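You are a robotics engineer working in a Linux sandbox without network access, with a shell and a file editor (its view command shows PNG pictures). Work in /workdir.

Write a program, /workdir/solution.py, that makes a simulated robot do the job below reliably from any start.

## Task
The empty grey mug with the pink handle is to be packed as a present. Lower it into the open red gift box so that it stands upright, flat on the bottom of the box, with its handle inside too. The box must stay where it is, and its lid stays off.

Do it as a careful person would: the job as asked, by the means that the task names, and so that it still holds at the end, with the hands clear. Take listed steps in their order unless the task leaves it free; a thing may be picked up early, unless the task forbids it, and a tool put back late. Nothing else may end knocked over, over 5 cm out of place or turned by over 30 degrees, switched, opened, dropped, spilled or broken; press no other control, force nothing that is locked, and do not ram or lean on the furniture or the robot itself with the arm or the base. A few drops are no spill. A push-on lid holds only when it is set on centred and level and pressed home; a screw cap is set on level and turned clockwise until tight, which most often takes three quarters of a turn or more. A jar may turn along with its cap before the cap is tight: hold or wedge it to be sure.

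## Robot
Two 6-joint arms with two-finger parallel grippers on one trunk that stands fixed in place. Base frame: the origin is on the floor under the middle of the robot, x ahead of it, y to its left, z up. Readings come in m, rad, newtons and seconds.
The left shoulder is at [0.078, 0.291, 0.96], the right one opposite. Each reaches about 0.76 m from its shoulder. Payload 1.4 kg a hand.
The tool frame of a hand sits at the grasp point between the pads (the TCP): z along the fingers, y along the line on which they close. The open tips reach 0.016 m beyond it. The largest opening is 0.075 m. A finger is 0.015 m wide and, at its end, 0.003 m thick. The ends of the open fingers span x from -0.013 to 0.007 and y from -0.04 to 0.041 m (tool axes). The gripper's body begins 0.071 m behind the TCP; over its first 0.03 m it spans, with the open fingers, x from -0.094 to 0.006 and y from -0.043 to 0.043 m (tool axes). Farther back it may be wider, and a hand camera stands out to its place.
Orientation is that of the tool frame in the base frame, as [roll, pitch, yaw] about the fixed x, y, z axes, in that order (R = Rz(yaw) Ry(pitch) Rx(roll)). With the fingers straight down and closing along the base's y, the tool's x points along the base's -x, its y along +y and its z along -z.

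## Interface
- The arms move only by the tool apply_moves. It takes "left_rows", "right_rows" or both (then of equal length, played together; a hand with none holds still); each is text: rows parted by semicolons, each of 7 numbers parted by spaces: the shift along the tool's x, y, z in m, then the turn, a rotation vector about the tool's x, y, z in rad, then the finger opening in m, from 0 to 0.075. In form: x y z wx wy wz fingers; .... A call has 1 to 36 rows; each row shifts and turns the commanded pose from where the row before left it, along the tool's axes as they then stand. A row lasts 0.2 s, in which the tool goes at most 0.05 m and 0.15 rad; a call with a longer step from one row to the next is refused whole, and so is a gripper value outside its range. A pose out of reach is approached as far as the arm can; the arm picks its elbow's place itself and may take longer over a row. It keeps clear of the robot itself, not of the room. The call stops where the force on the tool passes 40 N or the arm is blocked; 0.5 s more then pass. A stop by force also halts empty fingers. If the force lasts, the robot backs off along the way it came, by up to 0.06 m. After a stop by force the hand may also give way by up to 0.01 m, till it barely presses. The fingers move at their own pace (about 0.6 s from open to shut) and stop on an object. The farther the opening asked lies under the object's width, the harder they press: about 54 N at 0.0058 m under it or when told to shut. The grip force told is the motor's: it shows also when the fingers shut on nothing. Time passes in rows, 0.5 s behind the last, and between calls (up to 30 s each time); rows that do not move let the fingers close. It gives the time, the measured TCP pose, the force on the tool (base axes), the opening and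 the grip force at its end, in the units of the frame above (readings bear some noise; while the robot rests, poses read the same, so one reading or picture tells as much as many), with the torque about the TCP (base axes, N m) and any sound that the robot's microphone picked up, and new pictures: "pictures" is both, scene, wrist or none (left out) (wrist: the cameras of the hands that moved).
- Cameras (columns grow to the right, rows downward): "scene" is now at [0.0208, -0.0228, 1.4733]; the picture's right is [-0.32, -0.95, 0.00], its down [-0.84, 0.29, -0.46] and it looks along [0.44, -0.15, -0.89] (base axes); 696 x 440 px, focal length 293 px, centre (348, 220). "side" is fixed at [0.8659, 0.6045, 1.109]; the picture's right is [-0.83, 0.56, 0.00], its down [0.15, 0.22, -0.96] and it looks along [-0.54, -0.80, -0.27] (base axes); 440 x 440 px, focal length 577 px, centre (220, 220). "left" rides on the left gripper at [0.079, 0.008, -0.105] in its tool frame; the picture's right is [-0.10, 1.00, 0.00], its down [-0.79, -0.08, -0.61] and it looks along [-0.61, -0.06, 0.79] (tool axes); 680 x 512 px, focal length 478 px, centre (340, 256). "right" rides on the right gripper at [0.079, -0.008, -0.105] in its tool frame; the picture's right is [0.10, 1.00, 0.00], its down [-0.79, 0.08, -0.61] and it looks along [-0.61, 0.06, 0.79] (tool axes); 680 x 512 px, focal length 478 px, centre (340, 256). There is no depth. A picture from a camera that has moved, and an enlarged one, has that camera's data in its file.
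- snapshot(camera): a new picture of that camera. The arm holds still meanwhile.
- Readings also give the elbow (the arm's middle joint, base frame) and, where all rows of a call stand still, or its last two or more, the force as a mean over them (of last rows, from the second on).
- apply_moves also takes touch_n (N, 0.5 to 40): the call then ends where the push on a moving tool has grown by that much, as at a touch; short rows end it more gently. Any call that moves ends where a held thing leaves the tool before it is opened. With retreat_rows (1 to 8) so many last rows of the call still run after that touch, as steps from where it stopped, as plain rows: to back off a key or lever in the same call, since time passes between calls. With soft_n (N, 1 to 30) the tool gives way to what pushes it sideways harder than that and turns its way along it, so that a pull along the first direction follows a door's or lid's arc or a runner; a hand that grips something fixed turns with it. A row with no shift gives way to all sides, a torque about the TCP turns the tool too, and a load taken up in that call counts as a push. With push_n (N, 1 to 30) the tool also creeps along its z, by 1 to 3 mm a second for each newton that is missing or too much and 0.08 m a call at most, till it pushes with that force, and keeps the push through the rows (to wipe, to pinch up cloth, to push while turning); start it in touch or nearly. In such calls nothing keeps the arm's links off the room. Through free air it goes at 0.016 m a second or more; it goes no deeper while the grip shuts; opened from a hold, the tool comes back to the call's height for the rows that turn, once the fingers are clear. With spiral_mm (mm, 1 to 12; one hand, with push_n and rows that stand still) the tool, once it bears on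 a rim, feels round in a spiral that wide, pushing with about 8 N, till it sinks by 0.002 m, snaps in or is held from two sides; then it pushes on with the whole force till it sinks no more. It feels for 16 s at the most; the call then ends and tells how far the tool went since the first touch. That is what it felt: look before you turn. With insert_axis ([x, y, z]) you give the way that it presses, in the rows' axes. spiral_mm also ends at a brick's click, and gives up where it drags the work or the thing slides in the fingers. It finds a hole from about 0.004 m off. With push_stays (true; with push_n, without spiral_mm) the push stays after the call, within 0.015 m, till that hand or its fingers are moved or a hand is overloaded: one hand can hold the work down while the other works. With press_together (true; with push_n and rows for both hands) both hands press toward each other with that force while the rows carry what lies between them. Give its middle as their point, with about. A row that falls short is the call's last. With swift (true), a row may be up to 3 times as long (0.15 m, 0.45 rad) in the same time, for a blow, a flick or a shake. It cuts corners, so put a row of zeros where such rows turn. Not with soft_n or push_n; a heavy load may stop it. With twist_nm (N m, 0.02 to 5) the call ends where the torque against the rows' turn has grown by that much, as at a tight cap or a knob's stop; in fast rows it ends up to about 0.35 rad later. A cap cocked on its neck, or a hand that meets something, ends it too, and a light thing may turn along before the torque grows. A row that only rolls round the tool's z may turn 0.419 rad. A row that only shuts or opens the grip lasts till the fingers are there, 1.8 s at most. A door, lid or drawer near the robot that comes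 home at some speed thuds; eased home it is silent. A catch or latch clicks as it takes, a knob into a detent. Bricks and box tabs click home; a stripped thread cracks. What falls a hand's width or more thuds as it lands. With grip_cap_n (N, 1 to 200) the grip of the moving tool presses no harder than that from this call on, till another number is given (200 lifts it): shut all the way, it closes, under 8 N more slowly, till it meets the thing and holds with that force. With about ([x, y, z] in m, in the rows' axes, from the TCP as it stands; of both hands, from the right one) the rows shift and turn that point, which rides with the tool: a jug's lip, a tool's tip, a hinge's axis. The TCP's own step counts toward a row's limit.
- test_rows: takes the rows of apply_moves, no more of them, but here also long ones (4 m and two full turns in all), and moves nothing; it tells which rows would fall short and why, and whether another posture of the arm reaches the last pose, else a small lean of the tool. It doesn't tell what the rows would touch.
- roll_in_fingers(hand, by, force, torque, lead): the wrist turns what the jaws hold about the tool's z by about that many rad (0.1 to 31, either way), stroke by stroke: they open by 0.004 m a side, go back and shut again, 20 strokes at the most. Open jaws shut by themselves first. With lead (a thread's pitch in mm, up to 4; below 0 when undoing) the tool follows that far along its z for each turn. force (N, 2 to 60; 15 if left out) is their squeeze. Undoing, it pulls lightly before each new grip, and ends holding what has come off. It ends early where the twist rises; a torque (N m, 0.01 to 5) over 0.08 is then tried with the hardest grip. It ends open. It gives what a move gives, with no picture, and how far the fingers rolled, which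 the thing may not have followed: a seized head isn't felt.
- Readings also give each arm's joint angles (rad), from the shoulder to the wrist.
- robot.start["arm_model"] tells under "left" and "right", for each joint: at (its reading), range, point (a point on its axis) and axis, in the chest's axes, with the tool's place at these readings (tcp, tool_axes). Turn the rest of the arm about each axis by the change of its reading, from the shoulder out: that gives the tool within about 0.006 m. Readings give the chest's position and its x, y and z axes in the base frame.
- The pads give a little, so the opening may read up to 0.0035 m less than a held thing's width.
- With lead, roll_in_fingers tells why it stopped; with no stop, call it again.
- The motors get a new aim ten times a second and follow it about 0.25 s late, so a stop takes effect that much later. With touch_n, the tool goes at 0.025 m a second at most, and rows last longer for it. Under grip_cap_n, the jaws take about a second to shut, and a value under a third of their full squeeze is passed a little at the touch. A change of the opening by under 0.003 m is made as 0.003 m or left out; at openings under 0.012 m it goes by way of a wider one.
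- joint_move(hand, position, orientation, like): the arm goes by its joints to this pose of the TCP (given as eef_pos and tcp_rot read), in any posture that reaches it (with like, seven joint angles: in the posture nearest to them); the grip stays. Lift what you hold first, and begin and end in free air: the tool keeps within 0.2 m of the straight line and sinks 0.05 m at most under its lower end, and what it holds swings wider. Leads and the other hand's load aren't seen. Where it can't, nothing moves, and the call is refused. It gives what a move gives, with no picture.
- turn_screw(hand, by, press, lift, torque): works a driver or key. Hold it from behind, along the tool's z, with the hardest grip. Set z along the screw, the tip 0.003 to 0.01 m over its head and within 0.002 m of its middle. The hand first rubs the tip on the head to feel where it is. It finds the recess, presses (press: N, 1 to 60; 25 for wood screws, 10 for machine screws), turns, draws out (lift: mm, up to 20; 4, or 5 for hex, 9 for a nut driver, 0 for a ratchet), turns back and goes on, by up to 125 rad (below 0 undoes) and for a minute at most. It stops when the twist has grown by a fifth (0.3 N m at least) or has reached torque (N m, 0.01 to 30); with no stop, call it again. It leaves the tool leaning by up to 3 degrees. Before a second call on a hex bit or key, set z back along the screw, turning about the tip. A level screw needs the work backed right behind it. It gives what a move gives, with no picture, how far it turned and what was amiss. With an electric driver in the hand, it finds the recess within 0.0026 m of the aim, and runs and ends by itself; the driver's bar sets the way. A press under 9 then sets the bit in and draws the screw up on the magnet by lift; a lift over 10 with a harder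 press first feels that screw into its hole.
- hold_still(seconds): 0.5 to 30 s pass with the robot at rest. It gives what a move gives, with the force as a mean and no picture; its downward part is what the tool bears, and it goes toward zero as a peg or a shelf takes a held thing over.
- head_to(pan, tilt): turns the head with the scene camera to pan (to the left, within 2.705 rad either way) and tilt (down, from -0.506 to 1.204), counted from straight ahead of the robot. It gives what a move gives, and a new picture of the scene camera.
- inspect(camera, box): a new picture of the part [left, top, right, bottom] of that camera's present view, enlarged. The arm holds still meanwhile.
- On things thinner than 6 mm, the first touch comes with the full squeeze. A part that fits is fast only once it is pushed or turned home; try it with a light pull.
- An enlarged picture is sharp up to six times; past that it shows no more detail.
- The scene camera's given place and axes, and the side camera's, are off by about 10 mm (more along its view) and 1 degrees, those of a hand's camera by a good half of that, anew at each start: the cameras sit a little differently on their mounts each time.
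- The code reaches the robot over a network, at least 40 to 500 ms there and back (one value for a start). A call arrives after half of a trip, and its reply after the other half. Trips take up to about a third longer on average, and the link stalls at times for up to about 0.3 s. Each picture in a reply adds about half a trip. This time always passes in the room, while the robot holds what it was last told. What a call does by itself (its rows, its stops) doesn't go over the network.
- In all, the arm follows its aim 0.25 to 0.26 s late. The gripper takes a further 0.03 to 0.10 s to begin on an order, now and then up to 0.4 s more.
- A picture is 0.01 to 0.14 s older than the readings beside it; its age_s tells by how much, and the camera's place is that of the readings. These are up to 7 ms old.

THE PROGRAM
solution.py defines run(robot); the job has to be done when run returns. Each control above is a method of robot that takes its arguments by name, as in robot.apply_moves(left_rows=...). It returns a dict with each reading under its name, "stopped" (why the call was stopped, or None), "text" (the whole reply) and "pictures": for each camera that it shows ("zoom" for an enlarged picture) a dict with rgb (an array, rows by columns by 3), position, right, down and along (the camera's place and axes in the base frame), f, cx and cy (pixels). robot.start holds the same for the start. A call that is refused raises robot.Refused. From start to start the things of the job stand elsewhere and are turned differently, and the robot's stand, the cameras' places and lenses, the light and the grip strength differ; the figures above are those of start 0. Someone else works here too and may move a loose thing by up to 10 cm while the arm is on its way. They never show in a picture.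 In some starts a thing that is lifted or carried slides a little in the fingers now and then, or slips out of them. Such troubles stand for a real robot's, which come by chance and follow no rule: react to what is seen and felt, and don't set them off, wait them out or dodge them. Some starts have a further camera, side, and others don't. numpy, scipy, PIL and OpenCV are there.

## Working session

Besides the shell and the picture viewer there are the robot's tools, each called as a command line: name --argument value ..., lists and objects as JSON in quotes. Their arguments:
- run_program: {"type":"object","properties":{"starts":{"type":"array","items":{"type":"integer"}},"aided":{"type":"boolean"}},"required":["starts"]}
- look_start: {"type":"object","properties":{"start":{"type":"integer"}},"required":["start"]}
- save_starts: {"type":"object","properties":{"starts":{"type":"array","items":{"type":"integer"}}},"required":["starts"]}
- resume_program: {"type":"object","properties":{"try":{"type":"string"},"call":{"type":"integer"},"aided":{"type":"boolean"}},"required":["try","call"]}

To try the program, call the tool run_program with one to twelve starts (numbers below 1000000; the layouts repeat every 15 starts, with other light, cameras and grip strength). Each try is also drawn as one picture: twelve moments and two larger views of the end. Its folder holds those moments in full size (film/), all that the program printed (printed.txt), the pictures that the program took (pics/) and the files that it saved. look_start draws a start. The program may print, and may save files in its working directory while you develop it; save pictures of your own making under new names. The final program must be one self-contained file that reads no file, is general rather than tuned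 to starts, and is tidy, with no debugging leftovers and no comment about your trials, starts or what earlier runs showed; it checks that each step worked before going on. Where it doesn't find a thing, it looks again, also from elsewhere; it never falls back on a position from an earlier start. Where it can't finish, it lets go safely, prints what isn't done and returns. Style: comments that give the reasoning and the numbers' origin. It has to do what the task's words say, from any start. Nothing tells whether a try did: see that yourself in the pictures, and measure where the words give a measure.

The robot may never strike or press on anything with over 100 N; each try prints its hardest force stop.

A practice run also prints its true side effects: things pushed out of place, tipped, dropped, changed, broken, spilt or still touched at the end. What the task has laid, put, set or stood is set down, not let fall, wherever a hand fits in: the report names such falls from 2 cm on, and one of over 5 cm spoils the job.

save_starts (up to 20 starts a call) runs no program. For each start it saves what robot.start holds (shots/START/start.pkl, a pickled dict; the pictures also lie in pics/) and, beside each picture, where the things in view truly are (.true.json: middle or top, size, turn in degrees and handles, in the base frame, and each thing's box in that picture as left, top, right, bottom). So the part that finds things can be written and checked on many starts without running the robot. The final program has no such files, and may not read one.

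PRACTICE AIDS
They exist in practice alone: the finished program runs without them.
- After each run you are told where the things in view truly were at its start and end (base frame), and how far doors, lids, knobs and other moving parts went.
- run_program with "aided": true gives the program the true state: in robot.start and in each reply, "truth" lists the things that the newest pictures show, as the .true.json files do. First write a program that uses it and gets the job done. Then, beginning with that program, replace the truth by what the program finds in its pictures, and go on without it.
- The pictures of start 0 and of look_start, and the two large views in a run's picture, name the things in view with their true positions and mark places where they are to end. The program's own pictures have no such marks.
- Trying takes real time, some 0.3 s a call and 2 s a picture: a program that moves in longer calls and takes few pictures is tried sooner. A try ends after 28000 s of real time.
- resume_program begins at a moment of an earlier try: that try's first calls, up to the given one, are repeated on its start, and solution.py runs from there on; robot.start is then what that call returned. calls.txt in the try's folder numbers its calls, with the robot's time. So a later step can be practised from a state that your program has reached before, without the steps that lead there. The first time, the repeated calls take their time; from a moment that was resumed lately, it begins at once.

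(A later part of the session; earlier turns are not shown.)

```bash
cd /workdir && cat src/20_vision.py
```

```text
# ---------------------------------------------------------------------------
# Seeing.  There is no depth and no camera is quite where it is said to be, so
# edge models of known size are fitted to the pictures, together with the
# cameras' own poses.  A model is a set of marks: a point on an edge, the edge's
# direction, the side on which a colour channel is higher, and that channel.
# ---------------------------------------------------------------------------
LIGHT, WHITE, RED, PINK, EITHER, SHEEN = range(6)   # EITHER: of unknown sign; SHEEN: light, if it shows


def join(parts):
    return [np.concatenate(column) for column in zip(*parts)]


def line_marks(a, b, side, channel, count):
    a, b = np.array(a, float), np.array(b, float)
    share = (np.arange(count)[:, None] + 0.5) / count
    return (a + share * (b - a), np.tile(unit(b - a), (count, 1)),
            np.tile(np.array(side, float), (count, 1)), np.full(count, channel))


def solid(points):
    """The planes of the convex solid round these points."""
    return np.unique(ConvexHull(points).equations.round(9), axis=0)


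def block(xs, ys, zs):
    return np.array(list(itertools.product(xs, ys, zs)), float)


def blocked(planes, points, eye):
    """Which of the points does the solid hide from the eye?"""
    start = points @ planes[:, :3].T + planes[:, 3]
    rate = (eye - points) @ planes[:, :3].T
    share = -start / np.where(abs(rate) < 1e-12, 1e-12, rate)
    enters = np.where(rate <= -1e-12, share, 0).max(1)
    leaves = np.where(rate > -1e-12, share, 1).min(1)
    return np.maximum(enters, 0) < np.minimum(leaves, 1)


def handle_line(steps):
    spline = CubicSpline(np.arange(len(HANDLE_PATH)), [(x, 0, z) for x, z in HANDLE_PATH])
    return spline(steps), unit(spline(steps, 1))


MUG_SOLID = solid([MUG_R * 1.03 * heading(a) + z * UP
                   for a in np.arange(0, 360, 15) * DEG for z in (0, MUG_H + 0.001)])
HANDLE_SOLID = solid((handle_line(np.arange(7))[0][:, None] + block((0, 0.008), (-0.011, 0.011), (-0.007, 0.007)))
                     .reshape(-1, 3))
BOX_SOLIDS = [solid(block((BOX_ROOM, BOX_OUT + 0.001), (-BOX_OUT, BOX_OUT), (0, BOX_H + 0.001))
                    @ turn(k * 90 * DEG * UP)) for k in range(4)]


def ring_marks(section, out, eye, side, channel):
    """A ring with this section, in the directions `out`: its inner (`side` 1) or outer outline
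    if the eye is above it, else the other way round."""
    along = np.cross(UP, out)
    corners = np.array([radius * out + z * UP for radius, z in section])
    across = side * unit(np.cross(eye - corners[0], along))
    outermost = corners[(corners * across).sum(2).argmax(0), np.arange(len(out))]
    return outermost, along, -across, np.full(len(out), channel)


def body_marks(eye):
    """The mug without its handle: the rim (a ridge, brighter than the walls), foot and flanks."""
    distance = np.hypot(eye[0], eye[1])
    facing, half = np.arctan2(eye[1], eye[0]), np.arccos(min(MUG_R / distance, 1))
    near = heading(facing + np.linspace(-0.95, 0.95, 24) * half)
    far = heading(facing + np.pi + np.linspace(-0.95, 0.95, 24) * (np.pi - half))
    slope = (eye[2] - MUG_H) / distance
    if slope > 0.12:
        parts = [ring_marks(MUG_RIM, heading(np.arange(48) * np.pi / 24), eye, side, LIGHT) for side in (-1, 1)]
    else:                       # edge-on, only its crest against the room is sure to show
        parts = [ring_marks(MUG_RIM, far if slope > 0 else near, eye, -1 if slope > 0 else 1, EITHER),
                 ring_marks(MUG_RIM, near, eye, -1, SHEEN)]
        if slope > 0.03:
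            parts.append(ring_marks(MUG_RIM, near, eye, 1, SHEEN))
    parts.append(ring_marks(MUG_FOOT, (near if eye[2] > 0 else far)[1::2], eye, -1 if eye[2] > 0 else 1, EITHER))
    for out in heading(facing + np.array([-half, half])):
        parts.append(line_marks(MUG_FOOT[0][0] * out + 0.008 * UP, MUG_R * out + (MUG_H - 0.004) * UP,
                                -out, EITHER, 20))
    return join(parts)


def lying_marks(eye):
    """On its side, the mug's rim may be darker than its walls.  Seen side-on, only the foot's
    bevel tells the two ends apart."""
    points, along, side, channel = body_marks(eye)
    keep = channel != SHEEN
    parts = [(points[keep], along[keep], side[keep], np.full(keep.sum(), EITHER))]
    facing, half = np.arctan2(eye[1], eye[0]), np.arccos(min(MUG_R / np.hypot(eye[0], eye[1]), 1))
    for out in heading(facing + np.array([-half, half])):
        parts.append(line_marks(*[radius * out + z * UP for radius, z in MUG_FOOT], -out, EITHER, 4))
        parts.append(line_marks(MUG_R * out + (MUG_H - 0.004) * UP, MUG_R * out + MUG_RIM[0][1] * UP, -out, EITHER, 4))
    return join(parts)


def handle_marks(eye):
    middle, along = handle_line(np.linspace(0.4, 5.6, 18))
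    across = unit(np.cross(along, eye - middle))
    marks = join([(middle + side * HANDLE_TUBE * across, along, -side * across, np.full(len(middle), PINK))
                  for side in (-1, 1)])
    free = ~blocked(MUG_SOLID, marks[0], eye)
    return [column[free] for column in marks]


def mug_marks(eye):
    return join([body_marks(eye), handle_marks(eye)])


def box_marks(eye):
    """The white lining's rim, and the outline of the red walls that face the eye."""
    parts = []
    for k in range(4):
        out, along = heading(k * 90 * DEG), heading((k + 1) * 90 * DEG)
        faces = eye @ out > BOX_OUT
        parts.append(line_marks(BOX_LINING * (out - 0.94 * along) + BOX_H * UP,
                                BOX_LINING * (out + 0.94 * along) + BOX_H * UP, -out, WHITE, 20))
        if faces:
            parts.append(line_marks(BOX_OUT * (out - 0.9 * along), BOX_OUT * (out + 0.9 * along), UP, RED, 10))
        if faces != (eye @ along > BOX_OUT):
            corner = BOX_OUT * (out + along)
            parts.append(line_marks(corner + 0.006 * UP, corner + (BOX_H - 0.006) * UP,
                                    -along if faces else -out, RED, 12))
    return join(parts)


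# A finger's outline in the tool frame as (x, thickness beyond its pad, z): the
# back of the edge that faces the hand's camera, and the far edge of the pad.
FINGER_BACK = [(0.0075, 0.0016, 0.0163), (0.0075, 0.0067, -0.0097), (0.0075, 0.012, -0.0217)]
FINGER_EDGE = [(0.0065, 0, 0.0171), (-0.004, 0, 0.0167), (-0.0131, 0, 0.0078), (-0.0245, 0, -0.0097)]


def finger_marks(opening):
    parts = []
    for side, path in itertools.product((-1, 1), (FINGER_BACK, FINGER_EDGE)):
        path = (np.array(path) + (0, opening / 2, 0)) * (1, side, 1)
        parts += [line_marks(a, b, (0, 1, 0), EITHER, 10) for a, b in zip(path, path[1:])]
    return join(parts)


# The rest of the hand in the tool frame, a few mm oversize.
PALM = block((-0.097, 0.012), (-0.052, 0.052), (-0.097, -0.052))
WRIST = block((-0.076, -0.01), (-0.033, 0.033), (-0.26, -0.097))
STALK = block((-0.02, 0.08), (-0.009, 0.009), (-0.130, -0.118))
HOUSING = block((0.074, 0.104), (-0.016, 0.016), (-0.137, -0.107))      # of the hand's camera


def hand_solids(opening):
    """Fingers, palm and wrist: what they hide is ignored."""
    finger = np.vstack([block((-0.01, 0.009), (-0.002, 0.005), (0.019,)),
                        block((-0.09, 0.012), (-0.002, 0.027), (-0.06,))]) + (0, opening / 2, 0)
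    return [solid(part) for part in (finger, finger * (1, -1, 1), PALM, WRIST)]


class Body(Pose):
    """A pose for the fit to find.  It is expected where it is first put, give or take
    `doubt`: three shifts (m) and three turns (rad), in the base axes or about those of `pivot`."""

    def __init__(self, pose, doubt, marks=None, solids=(), middle=0.07 * UP):
        super().__init__(pose.p, pose.R)
        self.expected = Pose(pose.p, pose.R)
        self.doubt, self.pivot = np.array(doubt, float), None
        self.marks, self.solids, self.middle = marks, solids, middle

    def put(self, pose):
        self.p, self.R = pose.p.copy(), pose.R.copy()

    def pose(self):
        return Pose(self.p, self.R)

    def stiffness(self):
        """How firmly the expectation holds against shifts of the origin and turns about it."""
        lever = np.eye(6)
        if self.pivot is not None:
            lever[:3, 3:] = np.cross(np.eye(3), self.pivot.p - self.expected.p).T
            lever[3:, 3:] = self.pivot.R.T
        return lever.T @ np.diag(np.array(self.doubt) ** -2.0) @ lever


def doubt(metres, radians):
    return [metres] * 3 + [radians] * 3


def standing(across, height, yaw):
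    """The doubt of a thing that stands on the table."""
    return [across, across, height, FIXED, FIXED, yaw]


def mug_body(pose, doubts):
    return Body(pose, doubts, mug_marks, [MUG_SOLID])


def box_body(pose, doubts):
    return Body(pose, doubts, box_marks, BOX_SOLIDS)


class Picture:
    def __init__(self, data):
        self.rgb, self.f = data["rgb"], data["f"]
        self.centre = np.array([data["cx"], data["cy"]]) - 0.5      # as array indices
        self.size = np.array(self.rgb.shape[1::-1])
        axes = np.array([data["right"], data["down"], data["along"]]).T
        self.told = Pose(data["position"], Rotation.from_matrix(axes).as_matrix())
        r, g, b = cv2.split(cv2.GaussianBlur(self.rgb.astype(np.float32), (0, 0), 0.8))
        # Red card, yellow ribbon and black table all lack blue, so blue marks the white lining.
        light = (r + g + b) / 3
        self.channels = [light, b, r - b, r - g, b, light]

    def project(self, eye, points):
        local = eye.inward(points)
        return self.f * local[..., :2] / np.maximum(local[..., 2:], 1e-3) + self.centre

    def holds(self, pixels, margin=3):
        return ((pixels > margin) & (pixels < self.size - 1 - margin)).all(-1)


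def look_up(image, pixels):
    flat = np.round(pixels).astype(int)
    return image[np.clip(flat[..., 1], 0, image.shape[0] - 1), np.clip(flat[..., 0], 0, image.shape[1] - 1)]


class Camera(Body):
    """One viewpoint with its pictures.  `screens` are (pose, solids) that stand in its view;
    `own` are solids in the camera's frame that ride with it."""

    def __init__(self, pose, doubts, pictures, screens=(), own=()):
        super().__init__(pose, doubts)
        self.pictures, self.screens = list(pictures), list(screens)
        self.own = own


def in_sight(camera, points, others):
    """Which of the points are hidden neither by the robot nor by these other things?"""
    screens = camera.screens + [(other, other.solids) for other in others]
    if camera.own:
        screens.append((camera @ camera.own[0], camera.own[1]))
    shown = camera.inward(points)[:, 2] > 0.03
    for pose, solids in screens:
        local, eye = pose.inward(points), pose.inward(camera.p)
        for planes in solids:
            shown &= ~blocked(planes, local, eye)
    return shown


def visible_marks(camera, picture, thing, others):
    """The thing's marks in this picture: points, pixels, normals (to the high side), channels."""
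    points, along, side, channel = thing.marks(thing.inward(camera.p))
    points = thing.outward(points)
    pixels = picture.project(camera, points)
    keep = picture.holds(pixels) & in_sight(camera, points, [other for other in others if other is not thing])
    tangent = unit(picture.project(camera, points + 1e-4 * along @ thing.R.T) - pixels)
    normal = np.stack([-tangent[:, 1], tangent[:, 0]], 1)
    high = picture.project(camera, points + 1e-4 * side @ thing.R.T) - pixels
    normal *= np.where((high * normal).sum(1) < 0, -1, 1)[:, None]
    return points[keep], pixels[keep], normal[keep], channel[keep]


def find_edges(picture, pixels, normal, channel, reach):
    """For each mark the offset (px) along its normal to the likeliest edge within `reach`,
    and that edge's slope in grey levels a pixel (0 where there is none)."""
    steps = np.arange(-np.ceil(reach) - 1, np.ceil(reach) + 1.01, 0.5)
    tangent = np.stack([-normal[:, 1], normal[:, 0]], 1)
    grid = (pixels[:, None, None] + steps[:, None, None] * normal[:, None, None]
            + np.array([-1.5, 0, 1.5])[:, None] * tangent[:, None, None]).astype(np.float32)
    profile = np.zeros((len(pixels), len(steps)), np.float32)
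    for c in np.unique(channel):
        rows = channel == c
        read = cv2.remap(picture.channels[c], grid[rows].reshape(rows.sum(), -1, 2), None,
                         cv2.INTER_LINEAR, borderMode=cv2.BORDER_REPLICATE)
        profile[rows] = read.reshape(rows.sum(), -1, 3).mean(2)
    slope = profile[:, 2:] - profile[:, :-2]
    slope[channel == EITHER] = abs(slope[channel == EITHER])
    before, here, after, steps = slope[:, :-2], slope[:, 1:-1], slope[:, 2:], steps[2:-2]
    peak = (here >= before) & (here > after) & (here > 2.0)         # 2 levels: above the grain
    merit = np.where(peak, np.sqrt(abs(here)) * np.exp(-0.5 * (steps / reach) ** 2), 0)
    at = np.arange(len(pixels)), merit.argmax(1)
    between = 0.25 * (before[at] - after[at]) / np.minimum(before[at] - 2 * here[at] + after[at], -1e-6)
    found = merit[at] > 0
    return np.where(found, steps[at[1]] + between, 0), np.where(found, here[at], 0)


def pixels_per_metre(camera, picture, thing):
    return picture.f / max(camera.inward(thing.outward(thing.middle))[2], 0.05)


NARROWING = (0.006, 0.005, 0.004, 0.003, 0.002, 0.0015, 0.0012, 0.0012)


def fit(cameras, things, reaches=NARROWING):
    """Gauss-Newton on all poses at once, seeking edges ever nearer (m) to the model."""
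    bodies = list(things) + list(cameras)
    slots = [slice(6 * i, 6 * i + 6) for i in range(len(bodies))]
    for reach in reaches:
        A = block_diag(*[body.stiffness() for body in bodies])
        b = -A @ np.concatenate([np.r_[body.p - body.expected.p, turn_vector(body.R @ body.expected.R.T)]
                                 for body in bodies])
        for (i, thing), (k, camera) in itertools.product(enumerate(things), enumerate(cameras, len(things))):
            for picture in camera.pictures:
                points, pixels, normal, channel = visible_marks(camera, picture, thing, things)
                if not len(points):
                    continue
                scale = pixels_per_metre(camera, picture, thing)
                window = max(reach * scale, 2.0)
                offset, slope = find_edges(picture, pixels, normal, channel, window)
                # An edge is trusted to 1 px or 0.5 mm; faint and stray ones count less.
                weight = (np.minimum(slope / 8, 1) / (1 + (offset / (0.4 * window)) ** 2) ** 2
                          / max(1.0, 0.0005 * scale) ** 2)
                local = camera.inward(points)
                pull = (np.c_[normal, -(normal * local[:, :2]).sum(1) / local[:, 2]]
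                        * (picture.f / local[:, 2:])) @ camera.R.T
                J = np.zeros((len(points), len(b)))
                J[:, slots[i]] = np.c_[pull, np.cross(points - thing.p, pull)]
                J[:, slots[k]] = -np.c_[pull, np.cross(points - camera.p, pull)]
                A += J.T @ (J * weight[:, None])
                b += J.T @ (weight * offset)
        step = np.linalg.solve(A, b)
        for body, slot in zip(bodies, slots):
            body.put(Pose(body.p + step[slot][:3], turn(step[slot][3:]) @ body.R))


def agreement(camera, thing, others=()):
    """The share of the thing's visible marks that lie on an edge, and how many are visible."""
    hits = []
    for picture in camera.pictures:
        _, pixels, normal, channel = visible_marks(camera, picture, thing, others)
        if len(pixels):
            window = max(0.0009 * pixels_per_metre(camera, picture, thing), 1.5)
            offset, slope = find_edges(picture, pixels, normal, channel, window)
            hits += list(((slope > 3) & (abs(offset) <= window))[channel != SHEEN])
    return (np.mean(hits) if hits else 0.0), len(hits)


def best_fit(cameras, things, seeds, reaches, fewest):
    """A fit stays in the nearest hollow: fit the last thing after each step of `seeds`, which
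    puts the bodies, and keep the best that shows more than the `fewest` marks.  Returns the
    share of its marks that lie on edges."""
    bodies, best = [*things, *cameras], (-1, None)
    for _ in seeds:
        fit(cameras, things, reaches)
        shares, counts = np.array([agreement(camera, things[-1], things) for camera in cameras]).T
        share = shares @ counts / counts.sum() if counts.sum() > fewest else 0.0
        if share > best[0]:
            best = (share, [body.pose() for body in bodies])
        if share > 0.85:
            break
    for body, pose in zip(bodies, best[1]):
        body.put(pose)
    return best[0]


class Votes:
    """Slides outlines over a camera's first picture, by up to `reach` m at the thing's
    distance, and tells how well they lie on edges."""

    def __init__(self, camera, thing, reach):
        self.camera, self.picture = camera, camera.pictures[0]
        scale = pixels_per_metre(camera, self.picture, thing)
        self.cell = max(1.0, 0.001 * scale)         # a millimetre or a pixel
        self.span = int(reach * scale / self.cell) + 1
        self.slopes = []
        for channel in self.picture.channels:
            small = cv2.resize(channel, None, fx=1 / self.cell, fy=1 / self.cell, interpolation=cv2.INTER_AREA)
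            self.slopes.append([np.pad(part, self.span + 1)
                                for part in np.gradient(cv2.GaussianBlur(small, (0, 0), 1.2))])

    def cast(self, thing, others):
        """The votes for each slide (no slide is in the middle) and the number of voters."""
        _, pixels, normal, channel = visible_marks(self.camera, self.picture, thing, others)
        side = 2 * self.span + 1
        votes = np.zeros((side, side), np.float32)
        for (x, y), (nx, ny), c in zip(np.round((pixels + 0.5) / self.cell + 0.5).astype(int), normal, channel):
            part = np.s_[y:y + side, x:x + side]
            slope = self.slopes[c][1][part] * np.float32(nx) + self.slopes[c][0][part] * np.float32(ny)
            votes += np.clip(0.5 * abs(slope) if c == EITHER else slope, 0, 5)
        return votes, len(pixels)


def along_sight(camera, thing, depths, rolls=(0,)):
    """The thing's poses at these changes of its distance and rolls about the line of sight."""
    middle = thing.outward(thing.middle)
    sight = unit(middle - camera.p)
    return [thing.turned(roll * sight, middle).shifted(depth * sight) for depth in depths for roll in rolls]


def lock_on(camera, thing, mover, reach, poses=None, others=()):
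    """Slide the outlines that the thing has in these poses over one picture, and put `mover`
    (the camera or the thing) where they lie best on edges."""
    ballot, picture = Votes(camera, thing, reach), camera.pictures[0]
    start = thing.pose()
    best, best_pose = -1, start
    for pose in poses or [start]:
        thing.put(pose)
        votes, voters = ballot.cast(thing, others)
        merit = votes.max() / (voters + 20)         # 20: a handful of marks proves little
        if merit > best:
            middle = thing.outward(thing.middle)
            slide = (np.array(np.unravel_index(votes.argmax(), votes.shape))[::-1] - ballot.span) * ballot.cell
            seen = unit(camera.R @ np.r_[(picture.project(camera, middle) + slide - picture.centre) / picture.f, 1])
            swing = turn(np.cross(unit(middle - camera.p), seen))
            best, best_pose = merit, Pose(camera.p + swing @ (thing.p - camera.p), swing @ thing.R)
    if mover is thing:
        thing.put(best_pose)
    else:
        thing.put(start)
        camera.put(start @ best_pose.inv() @ camera)


def likely_poses(cameras, thing, reach, turns, others):
    """For each of these turns about its middle, the thing's pose within `reach` at which its
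    outline lies best on edges in all the cameras at once; the best first."""
    shifts = block(*[np.arange(-(reach // 0.0015), reach // 0.0015 + 1) * 0.0015] * 3)
    start, middle = thing.pose(), thing.outward(thing.middle)
    ballots = [Votes(camera, thing, 1.5 * reach) for camera in cameras]
    slides = [(b.picture.project(b.camera, middle + shifts) - b.picture.project(b.camera, middle)) / b.cell + b.span
              for b in ballots]
    nearness = 1 - 0.1 * (shifts ** 2).sum(1) / reach ** 2          # of equals, the least shift wins
    found = []
    for vector in turns:
        thing.put(start.turned(vector, middle))
        casts = [ballot.cast(thing, others) for ballot in ballots]
        merit = (nearness * sum(look_up(votes, slide) for (votes, _), slide in zip(casts, slides))
                 / (sum(voters for _, voters in casts) + 20))
        found.append((-merit.max(), thing.shifted(shifts[merit.argmax()])))
    return [pose for _, pose in sorted(found, key=lambda option: option[0])]


def find_mount(picture, told, opening):
    """The camera's pose on the hand, from the open fingers in its picture, and how well they fit."""
    fits = []
    for depth in np.arange(-0.015, 0.016, 0.005):
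        camera = Camera(told, doubt(0.006, 0.6 * DEG), [picture])
        fingers = Body(upright(np.zeros(3), 0), doubt(FIXED, FIXED),
                       lambda eye: finger_marks(opening), middle=np.zeros(3))
        lock_on(camera, fingers, camera, 0.018, along_sight(camera, fingers, [depth]))
        fit([camera], [fingers], (0.003, 0.002, 0.002, 0.001, 0.001, 0.0006, 0.0006))
        fits.append((agreement(camera, fingers)[0], camera.pose()))
    return max(fits, key=lambda found: found[0])


def sweep_table(camera, picture, height, step, score_of, count, apart):
    """The best few places on the table ahead (x, y, angle) for a score of many places."""
    xs, ys = np.meshgrid(np.arange(0.3, 0.9, step), np.arange(-0.8, 0.8, step))
    places = np.stack([xs.ravel(), ys.ravel(), np.full(xs.size, height)], 1)
    places = places[picture.holds(picture.project(camera, places + 0.05 * UP), 8)]
    if not len(places):
        return []
    score, angle = score_of(places)
    found = []
    while len(found) < count and score.max() > 0:
        i = score.argmax()
        found.append((upright(places[i], angle[i]), score[i]))
        score[np.linalg.norm(places - places[i], axis=1) < apart] = 0
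    return found


def box_guesses(camera, picture, height):
    """Places where red walls stand round a pale opening."""
    r, g, b = cv2.split(picture.rgb.astype(np.float32) + 4)
    red = ((r > 1.7 * b) & (r > 1.5 * g) & (r > 45)).astype(np.float32)
    pale = ((np.minimum(g, b) > 0.55 * r) & (b > 60)).astype(np.float32)

    def score_of(places):
        scores = []
        yaws = np.arange(0, 90, 10) * DEG
        for yaw in yaws:
            R = turn(yaw * UP)
            opening = block((-0.052, 0, 0.052), (-0.052, 0, 0.052), (BOX_H,)) @ R.T
            inside = look_up(pale, picture.project(camera, places[:, None] + opening)).mean(1)
            walls, weights = 0, 1e-9
            for k in range(4):
                face = block((BOX_OUT,), (-0.052, -0.025, 0.025, 0.052), (0.02, 0.05, 0.085))
                face = face @ turn((yaw + k * 90 * DEG) * UP).T
                weight = np.maximum(unit(camera.p - places) @ heading(yaw + k * 90 * DEG) - 0.1, 0)
                walls = walls + weight * look_up(red, picture.project(camera, places[:, None] + face)).mean(1)
                weights = weights + weight
            scores.append(inside * walls / weights)
        return np.max(scores, 0) - 0.3, yaws[np.argmax(scores, 0)]

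    return [pose for pose, _ in sweep_table(camera, picture, height, 0.008, score_of, 3, 0.06)]


def standing_outline(places, eye):
    """Points well inside, just inside and outside the outline of a mug that stands at each place."""
    facing = np.arctan2(eye[1] - places[:, 1], eye[0] - places[:, 0])
    # The outline as (angle from the eye's side, height): far rim, foot, flanks.
    angles, heights = np.array([(a, MUG_H) for a in range(90, 271, 20)] + [(a, 0.012) for a in range(-60, 61, 30)]
                               + [(a, z) for a in (-90, 90) for z in (0.02, 0.04, 0.06, 0.08)]).T
    out, base = heading(facing[:, None] + angles * DEG), places[:, None] + heights[:, None] * UP
    return [base + radius * out for radius in (0.5 * MUG_R, MUG_R - 0.005, MUG_R + 0.012)]


def lying_outline(places, eye):
    """The same for a mug that lies any way round: it fills one ball and stays within another."""
    middles = places[:, None] + MUG_R * UP
    across = unit(np.cross(middles - eye, UP))
    angles = np.arange(0, 360, 15)[:, None] * DEG
    out = np.cos(angles) * across + np.sin(angles) * unit(np.cross(middles - eye, across))
    return [middles + radius * out for radius in (0.4 * MUG_R, MUG_R - 0.007, np.hypot(MUG_R, MUG_H / 2) + 0.008)]


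def mug_guesses(camera, picture, height, outline):
    """Places where a grey shape with this outline is lighter than the table all round."""
    r, g, b = cv2.split(cv2.GaussianBlur(picture.rgb.astype(np.float32), (0, 0), 0.7) + 8)
    grey = (np.maximum(np.maximum(r, g), b) < 1.45 * np.minimum(np.minimum(r, g), b)).astype(np.float32)
    shade = np.log(b)

    def score_of(places):
        filled, inner, outer = (picture.project(camera, points) for points in outline(places, camera.p))
        contrast = np.clip((look_up(shade, inner) - look_up(shade, outer)) / 0.4, -0.5, 1)
        score = (contrast * look_up(grey, inner)).mean(1) * look_up(grey, filled).mean(1)
        return score - 0.2, np.zeros(len(places))

    return [pose for pose, _ in sweep_table(camera, picture, height, 0.005, score_of, 5, 0.04)]


def handle_yaw(cameras, mug, others=(), span=180 * DEG):
    """The turn of the mug about its axis, up to `span` either way, that puts the handle on a
    pink band of its width, and how many points of the handle then lie on such a band."""
    turns = np.arange(-span, span, 3 * DEG)
    middle, along = (np.vstack([line @ (mug.R @ turn(a * UP)).T for a in turns])
                     for line in handle_line(np.linspace(0.5, 5.5, 24)))
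    middle = middle + mug.p
    merit, hits = np.zeros(len(turns)), np.zeros(len(turns))
    for camera in cameras:
        picture = camera.pictures[0]
        r, g, b = cv2.split(cv2.GaussianBlur(picture.rgb.astype(np.float32), (0, 0), 1.0) + 12)
        # The handle has 1.3 to 2.2 times as much red as green, the red card more, grey less.
        pink = np.clip((r / g - 1.15) / 0.25, 0, 1) * np.clip((2.8 - r / g) / 0.5, 0, 1) * (b > 0.7 * g)
        across = unit(np.cross(along, camera.p - middle))
        band = look_up(pink, picture.project(camera, middle + np.multiply.outer(
            (-0.003, 0, 0.003, -0.01, 0.01), across)))
        # The box's reflections are pink too, but broad; its edges are, but thin.
        value = band[:3].min(0) - 0.7 * band[3:].min(0) - 0.3 * band[3:].mean(0)
        shown = (picture.holds(picture.project(camera, middle)) & in_sight(camera, middle, others)
                 & ~blocked(MUG_SOLID, mug.inward(middle), mug.inward(camera.p)))
        merit += (shown * (value - 0.25)).reshape(len(turns), -1).sum(1)
        hits += (shown * value.clip(0)).reshape(len(turns), -1).sum(1)
    best = np.convolve(np.r_[merit[-1], merit, merit[0]], np.ones(3), "valid").argmax()
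    return turns[best], hits[best]


class TableMap:
    """How far each place on the table round the mug is from the table's edge and from all
    things but mug and box, judged by the edges in a picture."""
    CELL, SPAN = 0.003, 0.27

    def __init__(self, camera, mug, box):
        picture, steps = camera.pictures[0], np.arange(-self.SPAN, self.SPAN, self.CELL)
        self.corner = place_of(mug)[:2] - self.SPAN
        shade = np.log(cv2.GaussianBlur(picture.rgb.astype(np.float32), (0, 0), 1.5) + 12)
        slope = np.hypot(*np.gradient(shade, axis=(0, 1))).max(2)
        for thing, plan in ((mug, MUG_POINTS * (1.25, 1.25, 0)), (box, block(*[(-0.075, 0.075)] * 2, (0,)))):
            halo = picture.project(camera, thing.outward(np.vstack([plan - 0.01 * UP, plan + 0.11 * UP])))
            cv2.fillConvexPoly(slope, cv2.convexHull(halo.astype(np.int32)), 0)
        # The top's cloudy pattern and soft shadows change by under 7 % a pixel, outlines by over 11 %.
        _, lines = cv2.connectedComponents((slope > 0.06).astype(np.uint8))
        outlines = cv2.dilate(np.isin(lines, lines[slope > 0.1]).astype(np.uint8), np.ones((3, 3)))
        xs, ys = np.meshgrid(steps, steps)
        pixels = picture.project(camera, place_of(mug) + np.stack([xs, ys, np.zeros_like(xs)], -1))
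        free = ((look_up(outlines, pixels) == 0) & picture.holds(pixels)).astype(np.uint8)
        self.room = cv2.distanceTransform(np.pad(free, 1), cv2.DIST_L2, 5)[1:-1, 1:-1] * self.CELL
        # A hand may reach over the table's front edge, where the bare top round the mug mostly begins.
        _, patches = cv2.connectedComponents((self.room > 0.012).astype(np.uint8))
        top = patches == patches[len(steps) // 2, len(steps) // 2]
        free[:, :int(np.median(top.argmax(1))) + 4] = 1
        self.hand_room = cv2.distanceTransform(free, cv2.DIST_L2, 5) * self.CELL

    def room_at(self, places, for_hand=False):
        return look_up(self.hand_room if for_hand else self.room, (places[..., :2] - self.corner) / self.CELL)

    def free_places(self, start):
        """Places to which the mug can be carried low from `start`, in a straight line."""
        steps = np.arange(-0.18, 0.181, 0.015)
        places = start + block(steps, steps, (0,))
        ways = start + np.linspace(0, 1, 25)[:, None, None] * (places - start)
        # The handle sweeps 78 mm round the place; on the way, the foot's 40 mm must be clear.
        return places[(self.room_at(places) > 0.075)
                      & (self.room_at(ways).min(0) > min(0.045, 0.8 * self.room_at(start)))]
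```

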